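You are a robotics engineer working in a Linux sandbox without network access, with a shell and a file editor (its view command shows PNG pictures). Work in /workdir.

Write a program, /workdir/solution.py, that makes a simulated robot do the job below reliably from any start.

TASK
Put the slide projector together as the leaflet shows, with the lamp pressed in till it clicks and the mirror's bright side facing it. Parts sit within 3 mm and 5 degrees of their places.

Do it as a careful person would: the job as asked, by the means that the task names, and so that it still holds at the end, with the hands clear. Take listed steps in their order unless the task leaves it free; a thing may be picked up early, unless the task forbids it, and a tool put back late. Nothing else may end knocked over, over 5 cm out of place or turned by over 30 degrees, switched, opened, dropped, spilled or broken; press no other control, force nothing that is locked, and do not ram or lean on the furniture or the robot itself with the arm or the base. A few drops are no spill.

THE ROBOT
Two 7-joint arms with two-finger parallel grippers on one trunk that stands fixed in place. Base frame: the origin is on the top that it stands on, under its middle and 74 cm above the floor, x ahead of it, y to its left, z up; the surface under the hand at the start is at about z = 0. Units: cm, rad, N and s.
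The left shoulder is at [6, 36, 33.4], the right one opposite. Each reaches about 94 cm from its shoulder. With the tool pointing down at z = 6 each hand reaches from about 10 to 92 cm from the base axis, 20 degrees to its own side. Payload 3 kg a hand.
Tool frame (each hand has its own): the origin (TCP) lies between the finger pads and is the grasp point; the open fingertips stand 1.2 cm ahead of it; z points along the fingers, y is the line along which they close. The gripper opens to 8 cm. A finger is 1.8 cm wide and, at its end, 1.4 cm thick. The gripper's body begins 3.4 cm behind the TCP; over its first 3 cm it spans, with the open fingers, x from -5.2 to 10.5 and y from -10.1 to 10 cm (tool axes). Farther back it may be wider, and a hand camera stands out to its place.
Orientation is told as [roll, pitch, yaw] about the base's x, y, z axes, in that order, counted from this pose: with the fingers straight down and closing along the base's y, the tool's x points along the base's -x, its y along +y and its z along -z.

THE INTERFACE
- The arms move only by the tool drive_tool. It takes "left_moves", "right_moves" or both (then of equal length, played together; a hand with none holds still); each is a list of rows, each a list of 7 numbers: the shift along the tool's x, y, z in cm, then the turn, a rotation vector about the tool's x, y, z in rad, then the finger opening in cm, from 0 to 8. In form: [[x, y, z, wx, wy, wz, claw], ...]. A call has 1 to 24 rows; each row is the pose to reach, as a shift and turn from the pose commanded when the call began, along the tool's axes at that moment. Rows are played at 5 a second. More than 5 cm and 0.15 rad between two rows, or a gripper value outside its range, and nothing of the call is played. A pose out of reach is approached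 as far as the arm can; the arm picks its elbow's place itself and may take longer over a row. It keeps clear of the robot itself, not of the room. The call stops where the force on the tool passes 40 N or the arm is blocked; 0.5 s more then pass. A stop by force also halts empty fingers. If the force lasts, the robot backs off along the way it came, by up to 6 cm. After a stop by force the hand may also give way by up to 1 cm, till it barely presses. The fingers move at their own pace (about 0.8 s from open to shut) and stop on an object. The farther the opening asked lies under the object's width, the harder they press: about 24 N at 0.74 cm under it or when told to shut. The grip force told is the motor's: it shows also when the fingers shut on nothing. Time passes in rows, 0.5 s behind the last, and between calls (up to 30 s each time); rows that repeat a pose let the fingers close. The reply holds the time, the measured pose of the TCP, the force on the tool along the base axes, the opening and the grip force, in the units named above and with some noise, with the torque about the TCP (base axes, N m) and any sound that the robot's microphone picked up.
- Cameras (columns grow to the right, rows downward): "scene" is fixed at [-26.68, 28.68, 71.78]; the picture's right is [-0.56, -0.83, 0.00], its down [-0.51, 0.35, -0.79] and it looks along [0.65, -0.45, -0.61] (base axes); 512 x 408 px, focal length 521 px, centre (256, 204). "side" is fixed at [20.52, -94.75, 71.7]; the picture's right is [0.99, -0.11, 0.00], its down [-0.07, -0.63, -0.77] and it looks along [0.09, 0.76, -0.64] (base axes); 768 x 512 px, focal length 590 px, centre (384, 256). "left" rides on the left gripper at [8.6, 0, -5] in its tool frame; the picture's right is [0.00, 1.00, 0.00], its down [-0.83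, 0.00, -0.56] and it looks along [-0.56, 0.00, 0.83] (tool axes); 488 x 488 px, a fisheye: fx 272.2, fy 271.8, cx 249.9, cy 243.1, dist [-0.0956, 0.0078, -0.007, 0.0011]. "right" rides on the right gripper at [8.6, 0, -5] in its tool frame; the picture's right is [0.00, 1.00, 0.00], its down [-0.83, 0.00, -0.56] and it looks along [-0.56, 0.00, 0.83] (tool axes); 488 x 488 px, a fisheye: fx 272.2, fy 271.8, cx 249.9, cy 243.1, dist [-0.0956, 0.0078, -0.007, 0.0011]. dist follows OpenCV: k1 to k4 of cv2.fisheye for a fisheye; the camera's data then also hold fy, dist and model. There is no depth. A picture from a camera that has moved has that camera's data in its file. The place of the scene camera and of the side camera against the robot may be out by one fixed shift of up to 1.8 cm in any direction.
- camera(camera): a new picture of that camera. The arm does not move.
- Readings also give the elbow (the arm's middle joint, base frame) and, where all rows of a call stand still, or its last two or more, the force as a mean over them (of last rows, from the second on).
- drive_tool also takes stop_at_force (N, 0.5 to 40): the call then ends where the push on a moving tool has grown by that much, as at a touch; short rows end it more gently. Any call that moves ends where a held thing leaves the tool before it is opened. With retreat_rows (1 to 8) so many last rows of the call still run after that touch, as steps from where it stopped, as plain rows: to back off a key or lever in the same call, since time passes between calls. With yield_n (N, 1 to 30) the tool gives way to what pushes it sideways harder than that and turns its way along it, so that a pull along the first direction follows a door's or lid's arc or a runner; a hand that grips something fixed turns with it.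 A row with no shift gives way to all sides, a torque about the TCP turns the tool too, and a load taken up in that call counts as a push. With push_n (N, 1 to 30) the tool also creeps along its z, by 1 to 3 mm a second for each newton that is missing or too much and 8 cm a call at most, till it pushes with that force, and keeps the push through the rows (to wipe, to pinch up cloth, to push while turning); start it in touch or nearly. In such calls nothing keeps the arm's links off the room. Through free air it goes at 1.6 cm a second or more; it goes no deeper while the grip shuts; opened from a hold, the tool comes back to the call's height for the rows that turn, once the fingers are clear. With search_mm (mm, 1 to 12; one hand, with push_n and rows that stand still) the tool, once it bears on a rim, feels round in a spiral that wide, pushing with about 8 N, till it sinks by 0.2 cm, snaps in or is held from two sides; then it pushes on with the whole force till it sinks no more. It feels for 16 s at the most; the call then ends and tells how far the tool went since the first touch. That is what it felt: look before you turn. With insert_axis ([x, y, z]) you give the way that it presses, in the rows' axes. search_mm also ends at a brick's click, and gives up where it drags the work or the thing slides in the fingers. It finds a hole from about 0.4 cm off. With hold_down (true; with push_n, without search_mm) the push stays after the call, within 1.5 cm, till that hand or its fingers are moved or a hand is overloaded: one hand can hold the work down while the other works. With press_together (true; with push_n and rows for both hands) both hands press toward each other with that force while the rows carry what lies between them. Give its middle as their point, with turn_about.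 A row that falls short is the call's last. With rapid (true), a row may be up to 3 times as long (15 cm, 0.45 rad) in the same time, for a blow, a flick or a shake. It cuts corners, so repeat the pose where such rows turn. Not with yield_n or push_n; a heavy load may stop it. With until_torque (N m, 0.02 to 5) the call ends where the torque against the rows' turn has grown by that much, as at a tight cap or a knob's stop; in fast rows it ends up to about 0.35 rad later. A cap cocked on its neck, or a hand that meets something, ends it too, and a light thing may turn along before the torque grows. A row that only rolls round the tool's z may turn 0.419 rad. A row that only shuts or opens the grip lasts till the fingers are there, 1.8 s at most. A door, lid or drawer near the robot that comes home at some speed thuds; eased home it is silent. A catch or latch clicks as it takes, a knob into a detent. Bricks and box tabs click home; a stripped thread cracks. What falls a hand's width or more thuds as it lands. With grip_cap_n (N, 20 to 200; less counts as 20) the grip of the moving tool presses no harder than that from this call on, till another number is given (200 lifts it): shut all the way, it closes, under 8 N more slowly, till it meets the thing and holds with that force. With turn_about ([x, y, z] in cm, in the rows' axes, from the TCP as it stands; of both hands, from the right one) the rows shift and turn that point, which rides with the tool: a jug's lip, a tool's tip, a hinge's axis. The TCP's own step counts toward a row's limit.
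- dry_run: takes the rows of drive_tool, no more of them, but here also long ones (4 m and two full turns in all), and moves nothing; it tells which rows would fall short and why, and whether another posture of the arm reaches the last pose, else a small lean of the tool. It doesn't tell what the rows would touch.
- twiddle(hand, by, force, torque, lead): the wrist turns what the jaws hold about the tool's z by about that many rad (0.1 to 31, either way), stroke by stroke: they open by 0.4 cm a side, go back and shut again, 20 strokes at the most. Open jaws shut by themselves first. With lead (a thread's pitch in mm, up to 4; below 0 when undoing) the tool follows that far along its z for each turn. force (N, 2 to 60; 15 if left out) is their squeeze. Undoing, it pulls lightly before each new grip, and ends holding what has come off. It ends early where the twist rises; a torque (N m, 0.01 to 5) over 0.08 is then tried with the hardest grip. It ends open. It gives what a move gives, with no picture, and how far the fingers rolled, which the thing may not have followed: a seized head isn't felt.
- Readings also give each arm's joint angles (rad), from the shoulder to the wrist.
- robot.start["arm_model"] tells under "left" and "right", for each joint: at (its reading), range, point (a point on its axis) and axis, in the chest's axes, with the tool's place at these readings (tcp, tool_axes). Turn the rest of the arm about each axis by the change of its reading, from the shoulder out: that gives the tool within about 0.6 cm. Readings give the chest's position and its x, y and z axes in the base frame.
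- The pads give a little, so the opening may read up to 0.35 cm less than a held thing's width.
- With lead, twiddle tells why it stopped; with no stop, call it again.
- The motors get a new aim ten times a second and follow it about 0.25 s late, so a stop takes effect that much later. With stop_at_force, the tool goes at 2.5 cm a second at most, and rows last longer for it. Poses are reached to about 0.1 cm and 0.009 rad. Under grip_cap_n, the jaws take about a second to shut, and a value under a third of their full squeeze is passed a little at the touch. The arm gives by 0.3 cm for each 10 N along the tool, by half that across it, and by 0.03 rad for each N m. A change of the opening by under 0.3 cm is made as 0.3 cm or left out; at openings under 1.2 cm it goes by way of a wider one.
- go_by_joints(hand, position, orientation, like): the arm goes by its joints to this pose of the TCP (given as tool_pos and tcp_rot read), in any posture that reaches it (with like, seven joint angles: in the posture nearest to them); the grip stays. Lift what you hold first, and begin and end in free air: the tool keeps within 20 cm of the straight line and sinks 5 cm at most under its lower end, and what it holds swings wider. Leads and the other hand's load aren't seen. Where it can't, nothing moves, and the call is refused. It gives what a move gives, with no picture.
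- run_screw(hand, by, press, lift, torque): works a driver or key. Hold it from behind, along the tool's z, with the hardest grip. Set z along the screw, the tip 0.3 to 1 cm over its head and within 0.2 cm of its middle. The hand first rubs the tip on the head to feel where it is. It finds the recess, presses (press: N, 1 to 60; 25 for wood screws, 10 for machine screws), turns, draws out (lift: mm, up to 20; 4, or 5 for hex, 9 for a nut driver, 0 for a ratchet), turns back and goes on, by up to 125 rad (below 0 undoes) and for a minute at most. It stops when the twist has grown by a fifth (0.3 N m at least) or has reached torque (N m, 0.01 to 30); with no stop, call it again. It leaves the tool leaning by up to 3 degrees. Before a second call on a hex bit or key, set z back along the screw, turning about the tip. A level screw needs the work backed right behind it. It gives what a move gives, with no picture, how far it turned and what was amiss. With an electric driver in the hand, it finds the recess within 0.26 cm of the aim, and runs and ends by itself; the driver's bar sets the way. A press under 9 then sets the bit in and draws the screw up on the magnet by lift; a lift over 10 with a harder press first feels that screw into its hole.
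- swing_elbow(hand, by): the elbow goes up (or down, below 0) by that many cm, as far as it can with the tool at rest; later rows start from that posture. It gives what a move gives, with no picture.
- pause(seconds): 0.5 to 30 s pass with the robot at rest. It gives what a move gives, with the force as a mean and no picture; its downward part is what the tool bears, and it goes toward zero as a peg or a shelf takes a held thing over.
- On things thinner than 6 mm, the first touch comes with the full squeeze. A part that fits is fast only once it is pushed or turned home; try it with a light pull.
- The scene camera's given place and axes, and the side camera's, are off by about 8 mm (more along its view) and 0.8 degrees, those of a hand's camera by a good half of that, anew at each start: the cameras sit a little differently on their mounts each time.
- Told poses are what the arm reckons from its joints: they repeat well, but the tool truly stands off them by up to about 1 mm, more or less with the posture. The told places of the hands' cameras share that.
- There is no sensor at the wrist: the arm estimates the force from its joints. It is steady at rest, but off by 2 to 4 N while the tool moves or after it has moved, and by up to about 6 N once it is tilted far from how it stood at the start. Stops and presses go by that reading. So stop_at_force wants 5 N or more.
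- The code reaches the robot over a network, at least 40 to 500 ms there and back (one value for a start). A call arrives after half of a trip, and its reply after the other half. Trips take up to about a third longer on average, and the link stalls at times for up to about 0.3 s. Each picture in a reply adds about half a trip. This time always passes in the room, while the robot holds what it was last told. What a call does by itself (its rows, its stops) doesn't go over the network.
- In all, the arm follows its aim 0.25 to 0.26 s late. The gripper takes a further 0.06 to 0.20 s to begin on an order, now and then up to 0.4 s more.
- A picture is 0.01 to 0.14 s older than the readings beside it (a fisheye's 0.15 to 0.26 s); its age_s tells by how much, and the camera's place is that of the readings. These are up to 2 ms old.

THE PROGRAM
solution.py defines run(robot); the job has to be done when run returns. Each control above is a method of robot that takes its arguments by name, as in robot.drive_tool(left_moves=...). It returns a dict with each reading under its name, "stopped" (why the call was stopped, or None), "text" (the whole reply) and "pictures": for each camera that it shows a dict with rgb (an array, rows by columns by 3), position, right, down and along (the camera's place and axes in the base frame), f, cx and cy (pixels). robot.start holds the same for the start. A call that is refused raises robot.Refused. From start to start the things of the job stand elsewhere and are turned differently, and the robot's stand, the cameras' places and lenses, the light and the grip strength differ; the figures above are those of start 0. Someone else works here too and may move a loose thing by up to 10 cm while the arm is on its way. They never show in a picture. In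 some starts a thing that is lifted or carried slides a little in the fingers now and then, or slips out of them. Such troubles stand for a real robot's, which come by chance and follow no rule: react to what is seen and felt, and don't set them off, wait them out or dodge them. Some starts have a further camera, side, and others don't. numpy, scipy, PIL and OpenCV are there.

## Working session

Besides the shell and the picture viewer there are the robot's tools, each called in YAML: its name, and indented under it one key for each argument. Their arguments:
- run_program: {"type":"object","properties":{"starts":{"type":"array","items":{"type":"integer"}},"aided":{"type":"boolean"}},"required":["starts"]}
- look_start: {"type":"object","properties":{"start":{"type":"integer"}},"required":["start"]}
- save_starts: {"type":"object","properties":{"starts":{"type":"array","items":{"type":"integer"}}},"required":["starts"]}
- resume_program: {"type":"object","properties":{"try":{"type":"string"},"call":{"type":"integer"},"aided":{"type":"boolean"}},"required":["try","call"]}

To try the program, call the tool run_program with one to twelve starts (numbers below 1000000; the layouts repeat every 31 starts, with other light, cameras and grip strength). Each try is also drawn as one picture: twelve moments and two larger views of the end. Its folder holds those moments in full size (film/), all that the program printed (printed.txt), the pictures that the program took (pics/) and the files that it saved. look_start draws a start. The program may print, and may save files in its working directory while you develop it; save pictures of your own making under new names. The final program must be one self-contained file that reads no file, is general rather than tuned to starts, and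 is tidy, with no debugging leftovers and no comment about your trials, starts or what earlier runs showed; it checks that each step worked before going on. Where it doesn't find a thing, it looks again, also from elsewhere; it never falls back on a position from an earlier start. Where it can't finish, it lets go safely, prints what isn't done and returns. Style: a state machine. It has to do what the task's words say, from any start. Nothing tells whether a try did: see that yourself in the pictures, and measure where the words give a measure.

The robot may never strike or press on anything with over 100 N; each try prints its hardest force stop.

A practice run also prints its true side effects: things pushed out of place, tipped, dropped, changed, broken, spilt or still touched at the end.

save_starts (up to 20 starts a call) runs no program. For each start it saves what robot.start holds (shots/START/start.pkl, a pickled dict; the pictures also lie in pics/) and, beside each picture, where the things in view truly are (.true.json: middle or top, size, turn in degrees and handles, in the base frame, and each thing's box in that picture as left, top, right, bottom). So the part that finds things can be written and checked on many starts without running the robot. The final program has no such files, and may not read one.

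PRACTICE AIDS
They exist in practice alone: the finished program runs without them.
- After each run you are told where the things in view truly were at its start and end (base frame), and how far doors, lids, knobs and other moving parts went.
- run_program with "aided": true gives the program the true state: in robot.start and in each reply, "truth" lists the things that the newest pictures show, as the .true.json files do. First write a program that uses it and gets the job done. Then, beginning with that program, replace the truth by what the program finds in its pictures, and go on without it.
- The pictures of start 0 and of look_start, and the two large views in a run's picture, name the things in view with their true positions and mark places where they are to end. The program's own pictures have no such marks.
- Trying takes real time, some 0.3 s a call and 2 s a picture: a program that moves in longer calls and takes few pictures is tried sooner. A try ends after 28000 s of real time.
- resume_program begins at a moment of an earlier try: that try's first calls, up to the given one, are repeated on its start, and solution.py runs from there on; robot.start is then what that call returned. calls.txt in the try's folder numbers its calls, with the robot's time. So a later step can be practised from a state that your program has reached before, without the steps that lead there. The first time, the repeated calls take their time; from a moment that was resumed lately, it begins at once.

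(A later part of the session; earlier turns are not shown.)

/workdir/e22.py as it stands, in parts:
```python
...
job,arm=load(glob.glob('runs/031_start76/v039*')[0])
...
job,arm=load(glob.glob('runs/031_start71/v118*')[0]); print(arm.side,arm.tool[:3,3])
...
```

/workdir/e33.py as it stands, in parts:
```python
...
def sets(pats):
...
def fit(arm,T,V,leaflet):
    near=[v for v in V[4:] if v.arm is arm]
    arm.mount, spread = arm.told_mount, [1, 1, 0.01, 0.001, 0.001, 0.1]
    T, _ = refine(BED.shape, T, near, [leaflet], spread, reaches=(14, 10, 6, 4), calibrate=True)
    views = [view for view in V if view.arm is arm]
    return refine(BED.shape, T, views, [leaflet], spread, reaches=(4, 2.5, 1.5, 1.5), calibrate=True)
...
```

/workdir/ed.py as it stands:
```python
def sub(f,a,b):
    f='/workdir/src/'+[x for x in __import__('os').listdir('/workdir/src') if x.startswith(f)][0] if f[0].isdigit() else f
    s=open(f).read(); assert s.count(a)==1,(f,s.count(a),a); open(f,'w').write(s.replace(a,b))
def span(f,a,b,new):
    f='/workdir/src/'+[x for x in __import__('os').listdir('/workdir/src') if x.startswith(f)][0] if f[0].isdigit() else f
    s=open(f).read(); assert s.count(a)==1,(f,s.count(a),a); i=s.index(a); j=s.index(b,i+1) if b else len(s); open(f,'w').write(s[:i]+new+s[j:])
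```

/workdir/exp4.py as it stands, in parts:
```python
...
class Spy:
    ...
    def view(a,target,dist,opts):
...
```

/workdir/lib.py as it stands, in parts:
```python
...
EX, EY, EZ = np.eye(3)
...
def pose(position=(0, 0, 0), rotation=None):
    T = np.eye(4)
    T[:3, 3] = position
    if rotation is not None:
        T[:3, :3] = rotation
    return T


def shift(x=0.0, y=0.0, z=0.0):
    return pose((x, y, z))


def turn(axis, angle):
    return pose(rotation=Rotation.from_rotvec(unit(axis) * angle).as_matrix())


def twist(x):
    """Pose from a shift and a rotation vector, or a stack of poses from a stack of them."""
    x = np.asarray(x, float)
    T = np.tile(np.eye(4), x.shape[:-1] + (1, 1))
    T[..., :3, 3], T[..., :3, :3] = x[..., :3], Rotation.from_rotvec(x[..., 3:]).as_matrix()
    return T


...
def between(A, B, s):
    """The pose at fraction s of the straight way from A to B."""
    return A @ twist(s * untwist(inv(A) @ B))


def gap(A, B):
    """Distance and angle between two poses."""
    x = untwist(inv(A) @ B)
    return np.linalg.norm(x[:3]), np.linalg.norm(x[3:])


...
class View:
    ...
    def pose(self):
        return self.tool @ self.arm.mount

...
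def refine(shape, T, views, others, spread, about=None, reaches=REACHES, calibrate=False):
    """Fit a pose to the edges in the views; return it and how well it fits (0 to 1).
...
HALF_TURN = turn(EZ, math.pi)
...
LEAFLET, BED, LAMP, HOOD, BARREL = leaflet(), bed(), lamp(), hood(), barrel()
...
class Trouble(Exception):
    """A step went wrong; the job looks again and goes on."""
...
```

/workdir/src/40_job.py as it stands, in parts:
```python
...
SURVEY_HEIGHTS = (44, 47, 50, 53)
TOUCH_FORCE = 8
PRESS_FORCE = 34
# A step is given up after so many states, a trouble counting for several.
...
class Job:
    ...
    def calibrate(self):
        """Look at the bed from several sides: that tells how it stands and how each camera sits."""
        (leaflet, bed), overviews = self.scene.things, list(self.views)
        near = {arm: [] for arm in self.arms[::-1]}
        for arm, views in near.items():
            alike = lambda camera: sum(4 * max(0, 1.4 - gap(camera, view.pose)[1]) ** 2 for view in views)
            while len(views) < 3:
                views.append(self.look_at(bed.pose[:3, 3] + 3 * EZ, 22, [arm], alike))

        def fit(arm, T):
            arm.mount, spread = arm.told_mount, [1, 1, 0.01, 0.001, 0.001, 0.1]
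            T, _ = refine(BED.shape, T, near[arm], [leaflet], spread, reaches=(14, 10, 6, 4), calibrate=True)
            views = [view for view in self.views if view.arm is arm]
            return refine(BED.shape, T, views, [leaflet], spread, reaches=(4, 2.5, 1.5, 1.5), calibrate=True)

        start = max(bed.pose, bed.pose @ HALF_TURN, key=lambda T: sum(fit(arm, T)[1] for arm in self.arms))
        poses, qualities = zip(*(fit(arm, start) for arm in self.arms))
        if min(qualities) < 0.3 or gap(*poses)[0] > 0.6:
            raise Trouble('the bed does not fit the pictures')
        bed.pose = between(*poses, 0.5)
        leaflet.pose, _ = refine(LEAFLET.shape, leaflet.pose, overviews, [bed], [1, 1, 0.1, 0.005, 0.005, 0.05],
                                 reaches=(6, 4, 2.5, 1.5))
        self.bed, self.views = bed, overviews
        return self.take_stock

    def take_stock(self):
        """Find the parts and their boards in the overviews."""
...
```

```bash
cd /workdir; cat > e34.py <<'EOF'
from e33 import *
import time
def fit2(arm,T,V,leaflet):
    T,q=fit(arm,T,V,leaflet)
    return q,T,arm.mount
for name,A,V,leaflet,bed,c in sets(sys.argv[1:]):
    t=time.process_time()
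    T0=bed.pose if bed.pose[1,0]<0 else bed.pose@HALF_TURN
    arms=list(A.values())
    first={a:fit2(a,T0,V,leaflet) for a in arms}
    best=max(first.values(),key=lambda f:f[0])[1]
    second={a:fit2(a,best,V,leaflet) for a in arms}
    out=[]
    for a in arms:
        for f in (first[a],second[a]):
            out+=[f[1][:2,3]-c,'%.2f'%f[0]]
        out+=['|']
    print(name,T0[:2,3]-c,*out,'%.1fs'%(time.process_time()-t),flush=True)
EOF
export OMP_NUM_THREADS=1; (timeout 550 python e34.py 034 > o0.txt 2>&1 &  timeout 550 python e34.py 031 032 > o1.txt 2>&1; wait); cat o0.txt o1.txt
```

```text
034_start101/0 [-0.07 -0.06] [-0.01  0.01] 0.46 [-0.01  0.01] 0.46 | [0.01 0.  ] 0.49 [0.01 0.  ] 0.49 | 2.0s
034_start102/0 [-0.11  0.17] [-0.04 -0.07] 0.48 [-0.04 -0.07] 0.48 | [-0.03 -0.  ] 0.48 [-0.03 -0.  ] 0.48 | 2.0s
034_start103/0 [ 0.19 -0.05] [-0.02 -0.15] 0.50 [-0.02 -0.15] 0.50 | [-0.08 -0.03] 0.44 [-0.08 -0.03] 0.44 | 2.0s
034_start104/0 [-0.3   0.36] [-0.04 -0.07] 0.49 [-0.04 -0.07] 0.49 | [-0.12 -0.09] 0.47 [-0.12 -0.09] 0.47 | 1.9s
034_start105/0 [-0.68  0.36] [-0.    0.06] 0.44 [-0.01  0.06] 0.44 | [0.03 0.07] 0.46 [0.03 0.07] 0.46 | 2.0s
034_start106/0 [ 0.16 -0.54] [-0.01 -0.03] 0.47 [-0.01 -0.03] 0.47 | [-0.02  0.05] 0.45 [-0.02  0.05] 0.45 | 2.1s
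034_start107/0 [-0.03 -0.04] [-0.02 -0.03] 0.47 [-0.02 -0.03] 0.47 | [0.01 0.1 ] 0.46 [0.01 0.1 ] 0.46 | 2.0s
034_start108/0 [-0.01  0.4 ] [ 0.   -0.01] 0.43 [ 0.   -0.01] 0.43 | [0.02 0.02] 0.47 [0.02 0.02] 0.47 | 2.0s
034_start109/0 [-1.08  0.75] [-0.73  0.59] 0.36 [-0.05  0.05] 0.45 | [-0.04 -0.04] 0.48 [-0.04 -0.04] 0.48 | 1.9s
034_start109/10 [-0.74  0.5 ] [-0.55  0.4 ] 0.36 [-0.07  0.06] 0.46 | [-0.05 -0.04] 0.45 [-0.05 -0.04] 0.45 | 2.0s
034_start109/20 [-0.8   0.15] [-0.54 -0.08] 0.33 [-0.07  0.05] 0.45 | [-0.05 -0.05] 0.46 [-0.05 -0.05] 0.46 | 2.1s
034_start109/30 [-0.69  0.49] [-0.05  0.04] 0.45 [-0.05  0.04] 0.45 | [-0.06 -0.03] 0.46 [-0.06 -0.03] 0.46 | 2.0s
034_start109/40 [-0.56  0.5 ] [-0.05  0.05] 0.45 [-0.05  0.05] 0.45 | [-0.04 -0.04] 0.47 [-0.04 -0.04] 0.47 | 2.1s
034_start110/0 [-0.01 -0.78] [-0.01 -0.03] 0.41 [-0.01 -0.03] 0.41 | [0. 0.] 0.45 [0. 0.] 0.45 | 2.0s
034_start71/0 [-0.25  0.27] [ 0.01 -0.02] 0.46 [ 0.01 -0.02] 0.46 | [-0.02 -0.02] 0.45 [-0.02 -0.02] 0.45 | 2.2s
034_start76/0 [ 0.27 -0.49] [-0.04 -0.05] 0.47 [-0.04 -0.05] 0.47 | [-0.04  0.01] 0.46 [-0.04  0.01] 0.46 | 2.1s
031_start66/0 [-0.36 -0.42] [-0.01 -0.  ] 0.41 [-0.01 -0.  ] 0.41 | [-0.02  0.  ] 0.47 [-0.02  0.  ] 0.47 | 2.0s
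031_start67/0 [-0.    0.08] [0.03 0.02] 0.48 [0.03 0.02] 0.48 | [-0.01  0.04] 0.44 [-0.01  0.04] 0.44 | 2.0s
031_start69/0 [-0.35 -0.8 ] [0.01 0.04] 0.44 [0.01 0.04] 0.44 | [-0.05 -0.01] 0.48 [-0.05 -0.01] 0.48 | 2.0s
031_start71/0 [-0.28  0.27] [-0.   -0.03] 0.47 [-0.   -0.03] 0.47 | [0.01 0.02] 0.45 [0.01 0.02] 0.45 | 1.9s
031_start72/0 [-0.63 -0.19] [-0.01 -0.01] 0.48 [-0.01 -0.01] 0.48 | [-0.05 -0.02] 0.45 [-0.05 -0.02] 0.45 | 2.0s
031_start76/0 [ 0.33 -0.54] [-0.02 -0.03] 0.48 [-0.02 -0.03] 0.48 | [-0.05 -0.03] 0.46 [-0.05 -0.03] 0.46 | 2.0s
031_start92/0 [-0.01  0.08] [ 0.05 -0.03] 0.47 [ 0.05 -0.03] 0.47 | [-0.02  0.01] 0.41 [-0.02  0.01] 0.41 | 1.9s
031_start95/0 [-0.03 -0.19] [-0.   -0.02] 0.47 [-0.   -0.02] 0.47 | [-0.08  0.02] 0.47 [-0.09  0.02] 0.47 | 2.0s
031_start96/0 [-0.36  0.33] [-0.01 -0.05] 0.48 [-0.01 -0.05] 0.48 | [-0.02 -0.  ] 0.46 [-0.02 -0.  ] 0.46 | 2.0s
031_start99/0 [-0.28 -0.37] [-0.02 -0.03] 0.43 [-0.02 -0.03] 0.43 | [-0.02 -0.03] 0.46 [-0.02 -0.03] 0.46 | 2.0s
032_start0/0 [-0.24  0.35] [-0.07 -0.03] 0.48 [-0.07 -0.03] 0.48 | [-0.02  0.02] 0.45 [-0.02  0.02] 0.45 | 2.1s
032_start1/0 [-0.37 -0.72] [-0.01  0.06] 0.44 [-0.01  0.06] 0.44 | [-0.09  0.02] 0.44 [-0.09  0.02] 0.44 | 2.0s
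032_start2/0 [ 0.42 -0.08] [-0.03 -0.03] 0.49 [-0.03 -0.03] 0.49 | [-0.02 -0.01] 0.44 [-0.02 -0.01] 0.44 | 2.0s
032_start3/0 [ 0.49 -0.59] [-0.04 -0.06] 0.49 [-0.04 -0.06] 0.48 | [ 0.03 -0.03] 0.48 [ 0.03 -0.03] 0.48 | 2.0s
032_start4/0 [ 0.44 -0.06] [-0.06  0.05] 0.47 [-0.06  0.05] 0.47 | [-0.09 -0.  ] 0.46 [-0.09 -0.  ] 0.46 | 2.0s
032_start5/0 [-0.03 -0.37] [-0.08 -0.09] 0.50 [-0.08 -0.09] 0.50 | [-0.08  0.03] 0.49 [-0.08  0.03] 0.49 | 2.0s
032_start6/0 [-0.48  0.62] [-0.03 -0.02] 0.44 [-0.03 -0.02] 0.44 | [0.03 0.  ] 0.45 [0.03 0.  ] 0.45 | 2.0s
032_start8/0 [-0.52 -0.24] [-0.08  0.01] 0.45 [-0.08  0.01] 0.45 | [0.04 0.02] 0.48 [0.04 0.02] 0.48 | 2.0s
```

```bash
cd /workdir; cat > e35.py <<'EOF'
from e33 import *
import time
def fit2(arm,T,V,leaflet):
    T,q=fit(arm,T,V,leaflet)
    return q,T,arm.mount
best=lambda fits:max(fits,key=lambda f:f[0])
rng=np.random.default_rng(int(sys.argv[1]))
for name,A,V,leaflet,bed,c in sets(sys.argv[2:]):
    T0=bed.pose if bed.pose[1,0]<0 else bed.pose@HALF_TURN
    arms=list(A.values())
    # the true mounts, then large errors
    first={a:fit2(a,T0,V,leaflet) for a in arms}
    B=best(first.values())[1]
    true={a:fit2(a,B,V,leaflet)[2] for a in arms}
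    for a in arms:
        a.told_mount=true[a]@twist(rng.normal(size=6)*[0.45,0.45,0.7,0.008,0.008,0.008])
    T0=B@shift(*rng.normal(size=2)*0.7)@turn(EZ,rng.normal()*0.015)
    err=lambda f:'%.2f/%.2f'%(np.linalg.norm(f[1][:2,3]-c),f[0])
    first={a:fit2(a,T0,V,leaflet) for a in arms}
    second={a:best([first[a],fit2(a,best(first.values())[1],V,leaflet)]) for a in arms}
    multi={a:best([first[a]]+[fit2(a,T0@shift(x,y),V,leaflet) for x,y in ((.8,0),(-.8,0),(0,.8),(0,-.8))]) for a in arms}
    multi2={a:best([multi[a],fit2(a,best(multi.values())[1],V,leaflet)]) for a in arms}
    print(name,T0[:2,3]-c,*[' '.join(err(d[a]) for a in arms)+' |' for d in (first,second,multi,multi2)],flush=True)
EOF
export OMP_NUM_THREADS=1; (timeout 550 python e35.py 1 034 029 > o0.txt 2>&1 &  timeout 550 python e35.py 2 031 032 030 > o1.txt 2>&1; wait); cat o0.txt o1.txt
```

```text
034_start101/0 [-0.1   0.52] 0.01/0.46 0.01/0.49 | 0.01/0.46 0.01/0.49 | 0.01/0.46 0.01/0.49 | 0.01/0.46 0.01/0.49 |
034_start102/0 [0.11 0.22] 0.09/0.49 0.04/0.48 | 0.09/0.49 0.04/0.48 | 0.09/0.49 0.04/0.48 | 0.09/0.49 0.04/0.48 |
034_start103/0 [-0.69 -0.1 ] 0.53/0.40 0.09/0.44 | 0.15/0.50 0.09/0.44 | 0.15/0.50 0.09/0.44 | 0.15/0.50 0.09/0.44 |
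034_start104/0 [-0.91 -0.06] 0.07/0.49 0.16/0.47 | 0.07/0.49 0.16/0.47 | 0.07/0.49 0.16/0.47 | 0.07/0.49 0.16/0.47 |
034_start105/0 [0.55 0.64] 0.05/0.44 0.08/0.46 | 0.05/0.44 0.08/0.46 | 0.05/0.44 0.08/0.46 | 0.05/0.44 0.08/0.46 |
034_start106/0 [ 0.3  -0.03] 0.03/0.47 0.05/0.45 | 0.03/0.47 0.05/0.45 | 0.03/0.47 0.05/0.45 | 0.03/0.47 0.05/0.45 |
034_start107/0 [0.45 0.06] 0.05/0.46 0.08/0.46 | 0.05/0.46 0.09/0.46 | 0.05/0.46 0.09/0.46 | 0.05/0.46 0.09/0.46 |
034_start108/0 [-0.71 -0.31] 0.01/0.43 0.02/0.47 | 0.01/0.43 0.02/0.47 | 0.01/0.43 0.02/0.47 | 0.01/0.43 0.02/0.47 |
034_start109/0 [0.15 0.24] 0.07/0.45 0.06/0.48 | 0.07/0.45 0.06/0.48 | 0.07/0.45 0.06/0.48 | 0.07/0.45 0.06/0.48 |
034_start109/10 [ 0.15 -0.33] 0.08/0.45 0.07/0.45 | 0.08/0.45 0.07/0.45 | 0.08/0.46 0.07/0.45 | 0.08/0.46 0.07/0.45 |
034_start109/20 [0.11 0.4 ] 0.09/0.44 0.05/0.46 | 0.09/0.44 0.05/0.46 | 0.09/0.44 0.05/0.46 | 0.09/0.44 0.05/0.46 |
034_start109/30 [0.39 0.79] 0.06/0.45 0.06/0.45 | 0.06/0.45 0.06/0.45 | 0.06/0.45 0.06/0.45 | 0.06/0.45 0.06/0.45 |
034_start109/40 [-1.93 -0.71] 1.59/0.14 1.43/0.20 | 0.23/0.38 0.05/0.47 | 0.76/0.31 0.05/0.47 | 0.08/0.44 0.05/0.47 |
034_start110/0 [-0.68 -1.3 ] 0.78/0.22 0.01/0.45 | 0.02/0.42 0.01/0.45 | 0.02/0.42 0.01/0.45 | 0.02/0.42 0.01/0.45 |
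034_start71/0 [-0.08  0.2 ] 0.02/0.46 0.02/0.45 | 0.02/0.46 0.02/0.45 | 0.02/0.46 0.02/0.45 | 0.02/0.46 0.02/0.45 |
034_start76/0 [-0.53 -0.59] 0.05/0.48 0.04/0.46 | 0.05/0.48 0.04/0.46 | 0.05/0.48 0.04/0.46 | 0.05/0.48 0.04/0.46 |
029_start0/0 [-0.58 -0.18] 0.05/0.48 0.04/0.45 | 0.05/0.48 0.04/0.45 | 0.05/0.48 0.04/0.45 | 0.05/0.48 0.04/0.45 |
029_start1/0 [0.62 0.1 ] 0.06/0.44 0.09/0.44 | 0.06/0.44 0.09/0.44 | 0.06/0.44 0.09/0.44 | 0.06/0.44 0.09/0.44 |
029_start25/0 [0.37 0.17] 0.01/0.46 0.03/0.48 | 0.01/0.46 0.03/0.48 | 0.01/0.46 0.03/0.48 | 0.01/0.46 0.03/0.48 |
029_start27/0 [ 1.23 -0.48] 0.03/0.48 0.14/0.26 | 0.03/0.48 0.06/0.46 | 0.03/0.48 0.06/0.46 | 0.03/0.48 0.06/0.46 |
029_start51/0 [-0.53  0.41] 0.04/0.48 0.06/0.43 | 0.04/0.48 0.06/0.43 | 0.04/0.48 0.06/0.43 | 0.04/0.48 0.06/0.43 |
029_start53/0 [-0.33  0.12] 0.03/0.47 0.04/0.46 | 0.03/0.47 0.04/0.46 | 0.03/0.47 0.04/0.46 | 0.03/0.47 0.04/0.46 |
031_start66/0 [-0.57  0.23] 0.01/0.41 0.02/0.47 | 0.01/0.41 0.02/0.47 | 0.01/0.41 0.02/0.47 | 0.01/0.41 0.02/0.47 |
031_start67/0 [-1.18  1.17] 0.03/0.47 0.03/0.41 | 0.03/0.47 0.03/0.43 | 0.03/0.47 0.03/0.43 | 0.03/0.47 0.03/0.43 |
031_start69/0 [-0.81  0.53] 0.05/0.44 0.04/0.48 | 0.04/0.44 0.04/0.48 | 0.04/0.44 0.04/0.48 | 0.04/0.44 0.04/0.48 |
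031_start71/0 [-0.2  -0.23] 0.04/0.47 0.04/0.44 | 0.04/0.47 0.04/0.44 | 0.04/0.47 0.04/0.44 | 0.04/0.47 0.04/0.44 |
031_start72/0 [0.32 0.51] 0.01/0.48 0.04/0.45 | 0.01/0.48 0.04/0.45 | 0.01/0.48 0.04/0.45 | 0.01/0.48 0.04/0.45 |
031_start76/0 [ 0.77 -0.16] 0.04/0.48 0.06/0.46 | 0.04/0.48 0.06/0.46 | 0.04/0.48 0.06/0.46 | 0.04/0.48 0.06/0.46 |
031_start92/0 [ 0.68 -0.3 ] 0.06/0.47 0.03/0.42 | 0.06/0.47 0.03/0.42 | 0.06/0.47 0.03/0.42 | 0.06/0.47 0.03/0.42 |
031_start95/0 [ 0.45 -1.15] 0.03/0.47 0.09/0.47 | 0.03/0.47 0.09/0.47 | 0.03/0.47 0.09/0.47 | 0.03/0.47 0.09/0.47 |
031_start96/0 [-0.58 -0.97] 0.03/0.48 0.02/0.46 | 0.03/0.48 0.02/0.46 | 0.03/0.48 0.02/0.46 | 0.03/0.48 0.02/0.46 |
031_start99/0 [-0.22 -1.24] 0.03/0.42 0.03/0.46 | 0.03/0.42 0.03/0.46 | 0.03/0.42 0.03/0.46 | 0.03/0.42 0.03/0.46 |
032_start0/0 [-1.55  0.11] 0.65/0.38 1.35/0.17 | 0.07/0.48 0.03/0.45 | 0.07/0.48 0.03/0.45 | 0.07/0.48 0.03/0.45 |
032_start1/0 [-0.9  -0.03] 0.06/0.44 0.09/0.43 | 0.06/0.44 0.09/0.43 | 0.06/0.44 0.09/0.43 | 0.06/0.44 0.09/0.43 |
032_start2/0 [-0.53  0.1 ] 0.04/0.49 0.03/0.44 | 0.04/0.49 0.03/0.44 | 0.04/0.49 0.03/0.44 | 0.04/0.49 0.03/0.44 |
032_start3/0 [-0.26  1.32] 0.08/0.48 0.04/0.47 | 0.08/0.48 0.04/0.47 | 0.08/0.48 0.04/0.47 | 0.08/0.48 0.04/0.47 |
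032_start4/0 [-1.39  0.39] 0.08/0.47 1.22/0.20 | 0.07/0.47 0.09/0.46 | 0.08/0.47 0.09/0.46 | 0.07/0.47 0.09/0.46 |
032_start5/0 [-0.61 -0.16] 0.12/0.50 0.28/0.36 | 0.12/0.50 0.28/0.36 | 0.12/0.50 0.13/0.42 | 0.12/0.50 0.13/0.42 |
032_start6/0 [-0.3   0.83] 0.04/0.44 0.03/0.46 | 0.04/0.44 0.03/0.46 | 0.04/0.44 0.03/0.46 | 0.04/0.44 0.03/0.46 |
032_start8/0 [-1.06  0.96] 1.18/0.22 1.41/0.27 | 0.93/0.23 0.05/0.47 | 0.08/0.45 0.05/0.47 | 0.08/0.45 0.05/0.48 |
030_start2/0 [-1.9  -0.59] 1.84/0.15 2.10/0.15 | 2.16/0.17 2.16/0.16 | 0.02/0.50 0.05/0.45 | 0.02/0.50 0.05/0.45 |
030_start25/0 [-0.5   1.32] 0.02/0.47 0.03/0.48 | 0.02/0.47 0.03/0.48 | 0.02/0.47 0.03/0.48 | 0.02/0.47 0.03/0.48 |
030_start3/0 [ 0.28 -0.33] 0.05/0.49 0.06/0.48 | 0.05/0.49 0.06/0.48 | 0.06/0.49 0.06/0.48 | 0.06/0.49 0.06/0.48 |
```

```bash
cd /workdir; cat > /tmp/p.py <<'EOF'
import sys; sys.path.insert(0,'/workdir')
from ed import *
span('40','        def fit(arm, T):','        bed.pose = between(*poses, 0.5)','''        def fit(arm, T):
            """The quality, the bed's pose and the camera's mount, as one arm's views have them."""
            spread, views = [1, 1, 0.01, 0.001, 0.001, 0.1], [view for view in self.views if view.arm is arm]
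            T, _ = refine(BED.shape, T, near[arm], [leaflet], spread, reaches=(14, 10, 6, 4), calibrate=True)
            T, quality = refine(BED.shape, T, views, [leaflet], spread, reaches=(4, 2.5, 1.5, 1.5), calibrate=True)
            mount, arm.mount = arm.mount, arm.told_mount
            return quality, T, mount

        best = lambda fits: max(fits, key=lambda fit: fit[0])
        fits_around = lambda T: [best(fit(arm, T @ shift(*nudge)) for nudge in BED_NUDGES) for arm in self.arms]
        rough = max(map(fits_around, (bed.pose, bed.pose @ HALF_TURN)), key=lambda fits: sum(fit[0] for fit in fits))
        qualities, poses, mounts = zip(*fits_around(best(rough)[1]))
        if min(qualities) < 0.3 or gap(*poses)[0] > 0.35:
            raise Trouble('the bed does not fit the pictures')
        for arm, mount in zip(self.arms, mounts):
            arm.mount = mount
''')
sub('40','TOUCH_FORCE = 8\n','''# The bed has many parallel edges, so it is fitted from several first guesses.
BED_NUDGES = ((0, 0), (0.8, 0), (-0.8, 0), (0, 0.8), (0, -0.8))
TOUCH_FORCE = 8
''')
EOF
cat ed.py; python /tmp/p.py; grep -n "def calibrate" -A36 src/40_job.py; grep -n "told_mount" src/*.py
```

```text
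def sub(f,a,b):
    f='/workdir/src/'+[x for x in __import__('os').listdir('/workdir/src') if x.startswith(f)][0] if f[0].isdigit() else f
    s=open(f).read(); assert s.count(a)==1,(f,s.count(a),a); open(f,'w').write(s.replace(a,b))
def span(f,a,b,new):
    f='/workdir/src/'+[x for x in __import__('os').listdir('/workdir/src') if x.startswith(f)][0] if f[0].isdigit() else f
    s=open(f).read(); assert s.count(a)==1,(f,s.count(a),a); i=s.index(a); j=s.index(b,i+1) if b else len(s); open(f,'w').write(s[:i]+new+s[j:])
164:    def calibrate(self):
165-        """Look at the bed from several sides: that tells how it stands and how each camera sits."""
166-        (leaflet, bed), overviews = self.scene.things, list(self.views)
167-        near = {arm: [] for arm in self.arms[::-1]}
168-        for arm, views in near.items():
169-            alike = lambda camera: sum(4 * max(0, 1.4 - gap(camera, view.pose)[1]) ** 2 for view in views)
170-            while len(views) < 3:
171-                views.append(self.look_at(bed.pose[:3, 3] + 3 * EZ, 22, [arm], alike))
172-
173-        def fit(arm, T):
174-            """The quality, the bed's pose and the camera's mount, as one arm's views have them."""
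175-            spread, views = [1, 1, 0.01, 0.001, 0.001, 0.1], [view for view in self.views if view.arm is arm]
176-            T, _ = refine(BED.shape, T, near[arm], [leaflet], spread, reaches=(14, 10, 6, 4), calibrate=True)
177-            T, quality = refine(BED.shape, T, views, [leaflet], spread, reaches=(4, 2.5, 1.5, 1.5), calibrate=True)
178-            mount, arm.mount = arm.mount, arm.told_mount
179-            return quality, T, mount
180-
181-        best = lambda fits: max(fits, key=lambda fit: fit[0])
182-        fits_around = lambda T: [best(fit(arm, T @ shift(*nudge)) for nudge in BED_NUDGES) for arm in self.arms]
183-        rough = max(map(fits_around, (bed.pose, bed.pose @ HALF_TURN)), key=lambda fits: sum(fit[0] for fit in fits))
184-        qualities, poses, mounts = zip(*fits_around(best(rough)[1]))
185-        if min(qualities) < 0.3 or gap(*poses)[0] > 0.35:
186-            raise Trouble('the bed does not fit the pictures')
187-        for arm, mount in zip(self.arms, mounts):
188-            arm.mount = mount
189-        bed.pose = between(*poses, 0.5)
190-        leaflet.pose, _ = refine(LEAFLET.shape, leaflet.pose, overviews, [bed], [1, 1, 0.1, 0.005, 0.005, 0.05],
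191-                                 reaches=(6, 4, 2.5, 1.5))
192-        self.bed, self.views = bed, overviews
193-        return self.take_stock
194-
195-    def take_stock(self):
196-        """Find the parts and their boards in the overviews."""
197-        find = lambda kind, area=WORK_AREA: self.scene.find(kind, self.views, area)
198-        find(HOOD)
199-        plates = [plate.pose[:3, 3] for plate in map(find, (MIRROR, FILTER, CARRIER)) if plate]
200-        if plates:
src/30_arm.py:54:        self.told_mount = inv(self.tool) @ frame(camera['position'], camera['along'], camera['right'])
src/30_arm.py:55:        self.mount, self.wood = self.told_mount, WOOD
src/40_job.py:178:            mount, arm.mount = arm.mount, arm.told_mount
```

```bash
cd /workdir; cat src/10_kin.py src/25_things.py
```

```text
# --------------------------------------------------------------------------
# The robot's body
# --------------------------------------------------------------------------

TOOL_DOWN = pose(rotation=np.diag([-1.0, 1.0, -1.0]))
HAND_CAMERA = frame((8.6, 0, -5), (-0.5603, 0, 0.8283), EY)

# Per joint: link length, offset along the joint, twist (modified Denavit-Hartenberg).
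LINKS = [(0, 0, 0), (0, 0, -90), (0, 31.6, 90), (8.25, 0, 90), (-8.25, 38.4, -90), (0, 0, 90), (8.8, 20.7, 90)]
JOINT_ZERO = np.array([0, 0, 0, 0, 0, math.pi, math.pi])

# Balls that cover the arm: link, centre in the link's frame, radius.
ARM_BALLS = np.array([
    (0, 0, 0, -30, 7), (0, 0, 0, -24, 7), (0, 0, 0, -18, 7), (0, 0, 0, -12, 6.8),
    (0, 0, -3, -5, 6.2), (0, 0, -7, 0, 6.2),
    (1, 0, 0, 7, 6.2), (1, 0, -6, 3, 6.2), (1, 0, -12, 0, 6.2), (1, 0, -18, 0, 6.2),
    (2, 1, 1, -7, 6.2), (2, 8.25, 5.5, 0, 6), (3, 0, 0, 5.5, 6), (3, -7, 6, 1, 6),
    (3, -8.25, 11, 0, 6), (4, 0, 0, -22, 6), (4, 0, 5, -17, 4.5), (4, 0, 8, -12, 3.6),
    (4, 0, 9, -7, 3.6), (4, 0, 8, 0, 5.2), (4, 0, 3, 0, 5.2), (5, 0, 0, 0.5, 5.2),
    (5, 8.8, 3.5, 0, 5), (5, 8.8, -1.5, 0, 5), (6, 0, 0, -14, 4.8)])


def hand_solid(*openings):
    """The gripper in the tool frame: fingers that sweep through the openings, body, brackets and camera."""
    inner, outer = min(openings) / 2, max(openings) / 2
    fingers = [(-x, x, s * (inner + y0), s * (outer + y1), z0, z1) for s in (-1, 1) for x, y0, y1, z0, z1 in
               ((0.9, 0, 1.45, -0.9, 1.2), (1.05, 0.5, 2.0, -1.9, -0.9), (1.1, 1.0, 2.65, -3.4, -1.9))]
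    body = boxes((-2.1, 2.1, -10.2, 10.2, -7, -3.4), (-3.2, 3.2, -10.4, 10.2, -12.5, -7),
                 (-5.3, -2, -1.9, 1.9, -8.2, -4.3), (3, 8.5, -1, 1, -10, -6),
                 (-4.4, 4.4, -4.4, 9.2, -16, -11.5))
    camera = moved(HAND_CAMERA, boxes((-2, 2, -1.8, 1.8, -3, 0.5)))
    return joined([boxes(*fingers), body, camera])


class Chain:
    """Kinematics of one arm; the methods take stacks of joint vectors."""

    def __init__(self, side, start):
        model = start['arm_model'][side]
        mirror = -1 if side == 'left' else 1
        self.sign = np.array([mirror, 1, mirror, -1, mirror, -1, mirror])
        self.shoulder = np.add(start['chest position'], model['point'][0])
        self.low, self.high = np.array(model['range']).T

    def links(self, q):
        angles = np.asarray(q, float) * self.sign + JOINT_ZERO
        T, frames = pose(self.shoulder), []
        for k, (a, d, alpha) in enumerate(LINKS):
            spin = np.tile(np.eye(4), angles.shape[:-1] + (1, 1))
            spin[..., 0, 0] = spin[..., 1, 1] = np.cos(angles[..., k])
            spin[..., 1, 0] = np.sin(angles[..., k])
            spin[..., 0, 1] = -spin[..., 1, 0]
            ca, sa = math.cos(math.radians(alpha)), math.sin(math.radians(alpha))
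            T = T @ np.array([[1, 0, 0, a], [0, ca, -sa, -sa * d], [0, sa, ca, ca * d], [0, 0, 0, 1]]) @ spin
            frames.append(T)
        return np.stack(frames, -3)

    def tool(self, q):
        return self.links(q)[..., 6, :, :]

    def balls(self, q):
        F = self.links(q)[..., ARM_BALLS[:, 0].astype(int), :, :]
        return np.einsum('...bij,bj->...bi', F[..., :3, :3], ARM_BALLS[:, 1:4]) + F[..., :3, 3]

    def slack(self, q):
        """How far the joints are from their limits."""
        return np.minimum(q - self.low, self.high - q).min(-1)

    def postures(self, T, samples=200):
        """Joint vectors that reach the tool pose, sampled along the last joint."""
        last = np.linspace(self.low[6] + 0.1, self.high[6] - 0.1, samples)
        angle = np.tile(last * self.sign[6] + math.pi, 2)[:, None]
        branch = np.repeat([1.0, -1.0], samples)[:, None]
        x, y, z, p = T[:3].T
        x6 = np.cos(angle) * x - np.sin(angle) * y
        z6 = np.sin(angle) * x + np.cos(angle) * y
        back = self.shoulder - (p - 20.7 * z - 8.8 * x6)
        span = np.linalg.norm(back, axis=1, keepdims=True)
        upper, fore = math.hypot(31.6, 8.25), math.hypot(38.4, 8.25)
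        with np.errstate(invalid='ignore'):
            inner = np.arccos((upper ** 2 + fore ** 2 - span ** 2) / (2 * upper * fore))
            lean = np.arccos((fore ** 2 + span ** 2 - upper ** 2) / (2 * fore * span)) + math.atan2(8.25, 38.4)
            a, b = (back * x6).sum(1, keepdims=True), -(back @ z)[:, None]
            sixth = np.arctan2(a, b) + branch * np.arccos(-span * np.cos(lean) / np.hypot(a, b))
        fourth = math.pi + math.atan2(8.25, 31.6) + math.atan2(8.25, 38.4) - inner
        z5 = np.sin(sixth) * x6 - np.cos(sixth) * z
        z4 = unit(np.cross(back, z5))
        x4 = np.cross(z5, z4)
        fifth = np.arctan2((z6 * x4).sum(1), (z6 * z4).sum(1))
        x3 = np.cos(fourth) * x4 + np.sin(fourth) * z5
        z3 = np.cos(fourth) * z5 - np.sin(fourth) * x4
        found = []
        for s in (1, -1):
            first = np.arctan2(s * z3[:, 1], s * z3[:, 0])
            z2 = np.stack([-np.sin(first), np.cos(first), 0 * first], 1)
            third = np.arctan2((z2 * x3).sum(1), -(z2 * z4).sum(1))
            found.append(np.column_stack([first, s * np.arccos(np.clip(z3[:, 2], -1, 1)), third,
                                          -fourth, fifth, sixth, angle]))
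        q = (np.concatenate(found) - JOINT_ZERO) * self.sign
        middle = (self.low + self.high) / 2
        q = (q[np.isfinite(q).all(1)] - middle + math.pi) % math.tau - math.pi + middle
        return q[self.slack(q) > 0]

    def follow(self, q, poses):
        """Joint vectors along the tool's straight way through the poses, with the least joint motion."""
        path, begin = [], self.tool(q)
        for end in poses:
            distance, angle = gap(begin, end)
            count = max(1, math.ceil(max(distance / 1.5, angle / 0.1)))
            for k in range(1, count + 1):
                goal = between(begin, end, k / count)
                for _ in range(2):
                    F = self.links(q)
                    axes = F[:, :3, 2] * self.sign[:, None]
                    J = np.vstack([np.cross(axes, F[6, :3, 3] - F[:, :3, 3]).T / 30, axes.T])
                    error = np.r_[(goal - F[6])[:3, 3] / 30, untwist(goal @ inv(F[6]))[3:]]
                    q = q + J.T @ np.linalg.solve(J @ J.T + 1e-4 * np.eye(6), error)
                path.append(q)
            begin = end
        return np.array(path) if gap(self.tool(q), begin)[0] < 0.1 else None


# --------------------------------------------------------------------------
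# The kit: what its parts look like, how they rest and where they can be held
# --------------------------------------------------------------------------

ALONG_X = turn(EY, math.pi / 2)
HALF_TURN = turn(EZ, math.pi)
CHIMNEY = shift(-3.7)
SPINS = [turn(EZ, k * math.tau / 24) for k in range(24)]

# A rough grasp is only good for shifting a part out of a tight corner.
Grasp = collections.namedtuple('Grasp', 'pose width cost rough', defaults=[False])


@dataclasses.dataclass(eq=False)
class Kind:
    name: str
    shape: Shape
    solid: tuple                # boxes to keep clear of
    colour: str                 # the colour that gives it away ...
    span: float                 # ... within this distance of its origin
    girth: float                # the size of its finest feature
    rests: tuple = (np.eye(4),)  # how it can be laid on the table, the usual way first
    level: float = 0.0          # the likely height of what it stands on
    play: tuple = (0.05, 0.003, 0.003)  # how far height and tilt may differ from that
    axis: int = 0               # its axis that points the way it is turned
    twins: tuple = (np.eye(4),)  # turns that leave it the same
    grasps: tuple = ()
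    falls: tuple = ()           # how else it may come to lie
    bulk: tuple = ()            # of a round part: its width, its length and how far the fingers may pass its axis

    @property
    def round(self):
        return self.axis == 2


@dataclasses.dataclass(eq=False)
class Thing:
    kind: Kind
    pose: np.ndarray
    fitted: bool = False

    @property
    def solid(self):
        return moved(self.pose, self.kind.solid)


def holds(point, approach, closing, *more):
    """The two grasps, half a turn apart, that come in along approach and close along closing."""
    return [Grasp(frame(point, approach, s * np.cross(closing, approach)), *more) for s in (1, -1)]


def leaning(angle):
    return np.array([math.sin(angle), 0, -math.cos(angle)])


def across(height, angle, depth):
    """The point and approach of a grasp whose fingertips reach so deep beyond a round body's axis."""
    back = max(0, 1.2 * math.sin(angle) + 0.9 * abs(math.cos(angle)) - depth)
    return (-back, 0, height), leaning(angle)


def both_faces(grasps):
    return grasps + [grasp._replace(pose=HALF_TURN @ grasp.pose) for grasp in grasps]


def rough_holds(width, length, depth, count, random):
    """Random grasps of a round body that lies on its side: skewed across it, or from end to end."""
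    draw = lambda *spans: (random.triangular(-1, 0, 1, (count, len(spans))) * spans).T
    height, lean, skew, roll, short = draw(0.48 * length, 1.2, 0.95, 0.6, 0.8)
    back = np.maximum(0, 1.2 * np.cos(lean) + 0.9 * np.abs(np.sin(lean)) - depth + np.abs(short))
    sideways = (EY, motions(z=height, rz=roll, rx=skew, x=-back, ry=lean),
                (width + 1.8 * np.abs(np.sin(skew))) / np.cos(skew),
                0.1 * height ** 2 + 4 * skew ** 2 + 2 * np.abs(short))
    aside, lean, skew, roll, short = draw(0.7, 1.2, 0.2, 0.25, 0.8)
    endways = (EZ, motions(rz=lean, rx=skew, ry=roll, x=depth - 1.2 - np.abs(short), y=aside), np.full(count, length),
               0.8 + 2 * np.abs(aside) + 5 * np.abs(skew) + 2 * np.abs(short))
    return [Grasp(T @ grasp.pose, round(4 * span) / 4, cost, True) for closing, *family in (sideways, endways)
            for grasp in holds((0, 0, 0), EX, closing, 0, 0) for T, span, cost in zip(*family) if span < 7]


def plate(name, colour, thickness, twins=(np.eye(4), HALF_TURN)):
    t = thickness / 2
    shape = Shape(block(colour, -t, t, -2.8, 2.8, -3, 2.8), block(colour, -t, t, -1.2, 1.2, 2.7, 4),
                  drum(None, -t - 0.03, t + 0.03, 2.25, at=ALONG_X))
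    grasps = []
    for angle in (0, 0.3, -0.3, 0.6, -0.6):
        for height, cost in ((1.25, 0), (2, 1.2), (2.8, 2.2)):
            grasps += holds((0, 0, height), leaning(angle), EY, 5.6, cost + 2 * abs(angle))
    for angle, (height, cost) in itertools.product((0, 0.15, -0.15, 0.3, -0.3, 0.6, -0.6), ((4, 3), (4.3, 3.8))):
        grasps += holds((0, 0, height), leaning(angle)[[1, 0, 2]], EX, thickness, cost + 2 * abs(angle))
    for height, angle in itertools.product((0, 1.5, 2.5), (0.8, 1.0, 1.3, 1.57, 1.9)):
        grasps += both_faces(holds(*across(height, angle, t - 0.18), EY, 5.6, 4 + 0.2 * height))
    for angle in np.linspace(0.37, 2.77, 9):
        for height in (-1.8, 0, 1.8):
            grasps += both_faces(holds(*across(height, angle, t - 0.18), EY, 5.6, 6, True))
        point, approach = (v[[0, 2, 1]] for v in np.array(across(0, angle, t - 0.18)))
        grasps += both_faces(holds(point + 0.5 * EZ, approach, EZ, 7.0, 7, True))
    for edge, angle in itertools.product((EY, -EY, -EZ), (0, 0.5, -0.5)):
        grasps += holds(2.8 * edge, apply(turn(EX, angle), -edge), EX, thickness, 8, True)
    lying, on_edge = ([rest @ side for side in (np.eye(4), HALF_TURN)[:3 - len(twins)]]
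                      for rest in (shift(z=t) @ ALONG_X, shift(z=2.8) @ turn(EX, math.pi / 2)))
    return Kind(name, shape, boxes((-t, t, -2.8, 2.8, -3, 2.8), (-t, t, -1.2, 1.2, 2.8, 4)), colour, 3.5, 3.2,
                (shift(z=3), *lying), 0.8, (0.3, 0.04, 0.04), twins=twins, grasps=grasps, falls=on_edge)


def lamp():
    shape = Shape(drum('brass', -3.32, -1.52, 0.95), drum('grey', -1.52, -0.9, 0.95, 1.29),
                  drum('grey', -0.9, 2.3, 1.29), drum('black', 2.3, 2.95, 1.25, 1.11),
                  drum('black', 2.95, 3.33, 1.11, 0.45), step=0.25)
    grasps = [grasp for height, angle in itertools.product((1.2, 0.4, 1.8), np.radians((0, 25, 40, 45, 55, 63, 68)))
              for grasp in holds(*across(height, angle, 1.05), EY, 2.5, 0.3 * abs(height - 1.2))]
    return Kind('lamp', shape, boxes((-1.3, 1.3, -1.3, 1.3, -1.3, 3.35), (-0.9, 0.9, -0.9, 0.9, -3.35, -1.3)),
                'brass', 3.5, 2.6, [shift(z=1.3) @ ALONG_X], 0.4, (0.5, 0.12, 0.12), 2, SPINS, grasps,
                falls=[shift(z=3.33)], bulk=(2.5, 6.7, 1.05))


def barrel():
    shape = Shape(drum('black', -3.3, 1.65, 1.8), drum('grey', -1.5, -0.76, 2.05), drum('grey', 1.65, 3.38, 2.15),
                  drum('lens', 3.38, 3.41, 1.78), drum('lens', -3.33, -3.3, 1.45), step=0.25)
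    grasps = [grasp for depth, cost in ((1.7, 0), (1.2, 0.4), (0.7, 3)) for angle in np.radians(range(45, 136, 15))
              for grasp in holds(*across(2.6, angle, depth), EY, 4.3, cost)]
    return Kind('lens barrel', shape, boxes((-2.1, 2.1, -2.1, 2.1, -3.4, 3.4)), 'lens', 2.0, 3.6,
                [shift(z=2.15) @ ALONG_X], 0.4, (0.5, 0.12, 0.12), 2, SPINS, grasps,
                falls=[shift(z=3.38), shift(z=3.38) @ turn(EY, math.pi)], bulk=(4.2, 6.8, 1.2))


def hood():
    shape = Shape(block('cream', -8.54, 8.54, -3.48, 3.48, -3.9, 3.75), drum('black', 3.75, 6, 1.7, at=CHIMNEY),
                  drum(None, 8.5, 8.57, 1.9, at=shift(z=-0.9) @ ALONG_X), block(None, -6.9, -0.7, -3.5, 3.5, -1, 2.3))
    grasps = [grasp for x, angle in itertools.product((0, 2), (0, 0.3, -0.3, 0.55, -0.55))
              for grasp in holds((x, 0, 2.95), leaning(angle), EY, 7.0, 0.3 * x + 2 * abs(angle))]
    slants = (0, 5.3, 0), (0.35, 5.4, 0), (0.65, 5.45, 0), (0.9, 5.5, 0), (1.2, 5.1, 0.45), (1.5, 5, 0.45)
    for spin, (angle, height, back) in itertools.product(SPINS[::2], slants):
        chimney = holds(height * EZ - back * leaning(angle), leaning(angle), EY, 3.4, 2.5 + angle + 4 * back, True)
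        grasps += [grasp._replace(pose=CHIMNEY @ spin @ grasp.pose) for grasp in chimney[:2 if angle else 1]]
    rests = shift(z=3.9), *(shift(z=3.5) @ turn(EX, side * math.pi / 2) for side in (1, -1))
    return Kind('hood', shape, boxes((-8.55, 8.55, -3.5, 3.5, -3.9, 3.8), (-5.4, -2, -1.7, 1.7, 3.8, 6.2)), 'black',
                5.0, 5.0, rests, 0.5, (0.6, 0.12, 0.12), grasps=grasps)


def bed():
    fittings = [(x0, x1, s * 2.3, s * 3.2, 2.3, 5) for x0, x1 in ((-13.1, 3.3), (5.1, 7.3)) for s in (-1, 1)]
    fittings += [(9.25, 13, -2.35, 2.35, 2.3, 3.6), (9.25, 13, -2.35, -1.8, 2.3, 5.7), (9.25, 13, 1.8, 2.35, 2.3, 5.7)]
    shape = Shape(block('grey', -15.5, 15.5, -5.5, 5.5, 0, 2.1), block('grey', -15.5, 15.5, -5.5, 5.5, 2.1, 2.4, 0.3),
                  drum('grey', 2.3, 3.3, 1.6, at=shift(-8.6)),
                  *(block('grey', -13.04, 3.24, y - 0.15, y + 0.15, 2.3, 4.7) for y in (-3.02, 3.02)),
                  *(block(None, *span[:2], *sorted(span[2:4]), *span[4:]) for span in fittings[2:]),
                  step=0.5, halo_below=2.5)
    solid = boxes((-15.5, 15.5, -5.5, 5.5, 0, 2.4), (-10.2, -7, -1.6, 1.6, 2.4, 3.4), *fittings)
    return Kind('bed', shape, solid, 'grey', 2.0, 8.0)


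def board(name, half_width, holder, racks=()):
    cheeks = [block(None, x + side - 0.25, x + side + 0.25, y - 2.25, y + 2.25, 0.7, 2.2)
              for x, y in racks for side in (-0.85, 0.85)]
    shape = Shape(block('board', -half_width, half_width, -15, 15, 0, 0.8),
                  block('grey', -4.5, 4.5, -14.85, -13.65, 0.7, 0.83), *cheeks, step=0.7)
    solid = boxes((-half_width, half_width, -15, 15, 0, 0.8), holder,
                  *((x - 1.4, x + 1.4, y - 2.25, y + 2.25, 0, 2.2) for x, y in racks))
    return Kind(name, shape, solid, 'board', 6.0, 8.0, axis=1)


def leaflet():
    colour, corners = block('grey', 0, 0.1, -21, 21, 0, 29.7)
    solid = moved(turn(EY, 0.47), boxes((0, 14, -21.3, 21.3, -0.3, 30)))
    return Kind('leaflet', Shape((colour, apply(turn(EY, 0.47), corners)), step=1.0), solid, 'grey', 4.0, 12.0)


LEAFLET, BED, LAMP, HOOD, BARREL = leaflet(), bed(), lamp(), hood(), barrel()
MIRROR = plate('mirror', 'blue', 0.8, twins=(np.eye(4),))
CONDENSER = plate('condenser', 'black', 1.2)
FILTER = plate('heat filter', 'green', 0.6)
CARRIER = plate('slide carrier', 'red', 0.9)
HOOD_BOARD = board('hood board', 10, (-2.6, 1.5, -9.6, -4.6, 0, 3.4))
GLASS_BOARD = board('glass board', 8, (-5.5, -2.5, -10.5, -7.5, 0, 1.8),
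                    racks=((4, -9), (4, 0), (4, 9), (-4, 0), (-4, 9)))

# The heights of the table, the boards and the bed, and of the rails on which a dropped part may come to lie.
LEVELS, RAIL_LEVEL = (0, 0.8, 2.4), 4.7

# The leaflet's steps: each part and its place in the bed's frame, whose x is the light's way.
STEPS = [(LAMP, shift(-8.6, 0, 5.78)),
         (MIRROR, shift(-12.2, 0, 5.4)),
         (CONDENSER, shift(-4.8, 0, 5.4)),
         (CONDENSER, shift(2.2, 0, 5.4)),
         (FILTER, shift(-1.3, 0, 5.4)),
         (HOOD, shift(-4.9, 0, 6.3)),
         (CARRIER, shift(6.2, 0, 5.4)),
         (BARREL, shift(11.83, 0, 5.4) @ ALONG_X)]


def squared(kind, T):
    """The same pose of a round part, with its x axis pointing down as far as it can."""
    return frame(T[:3, 3], T[:3, 2], -EZ if abs(T[2, 2]) < 0.9 else EX) if kind.round else T


def levelled(kind, T):
    """The nearest pose in which a thing rests squarely on the table, on a board or on the bed."""
    T = squared(kind, T)
    rest = max([*kind.rests, *kind.falls], key=lambda rest: rest[2, :3] @ T[2, :3])
    upright = Rotation.align_vectors([EZ], [T[:3, :3] @ rest[2, :3]])[0].as_matrix()
    height = min(np.add(LEVELS, rest[2, 3]), key=lambda z: abs(z - T[2, 3]))
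    return pose((*T[:2, 3], height), upright @ T[:3, :3])


def misfit(kind, A, B):
    """Distance and angle between two poses of a part, its symmetry aside."""
    if kind.round:
        return gap(A, B)[0], math.acos(np.clip(A[:3, 2] @ B[:3, 2], -1, 1))
    return min((gap(A @ twin, B) for twin in kind.twins), key=lambda pair: pair[1])
```

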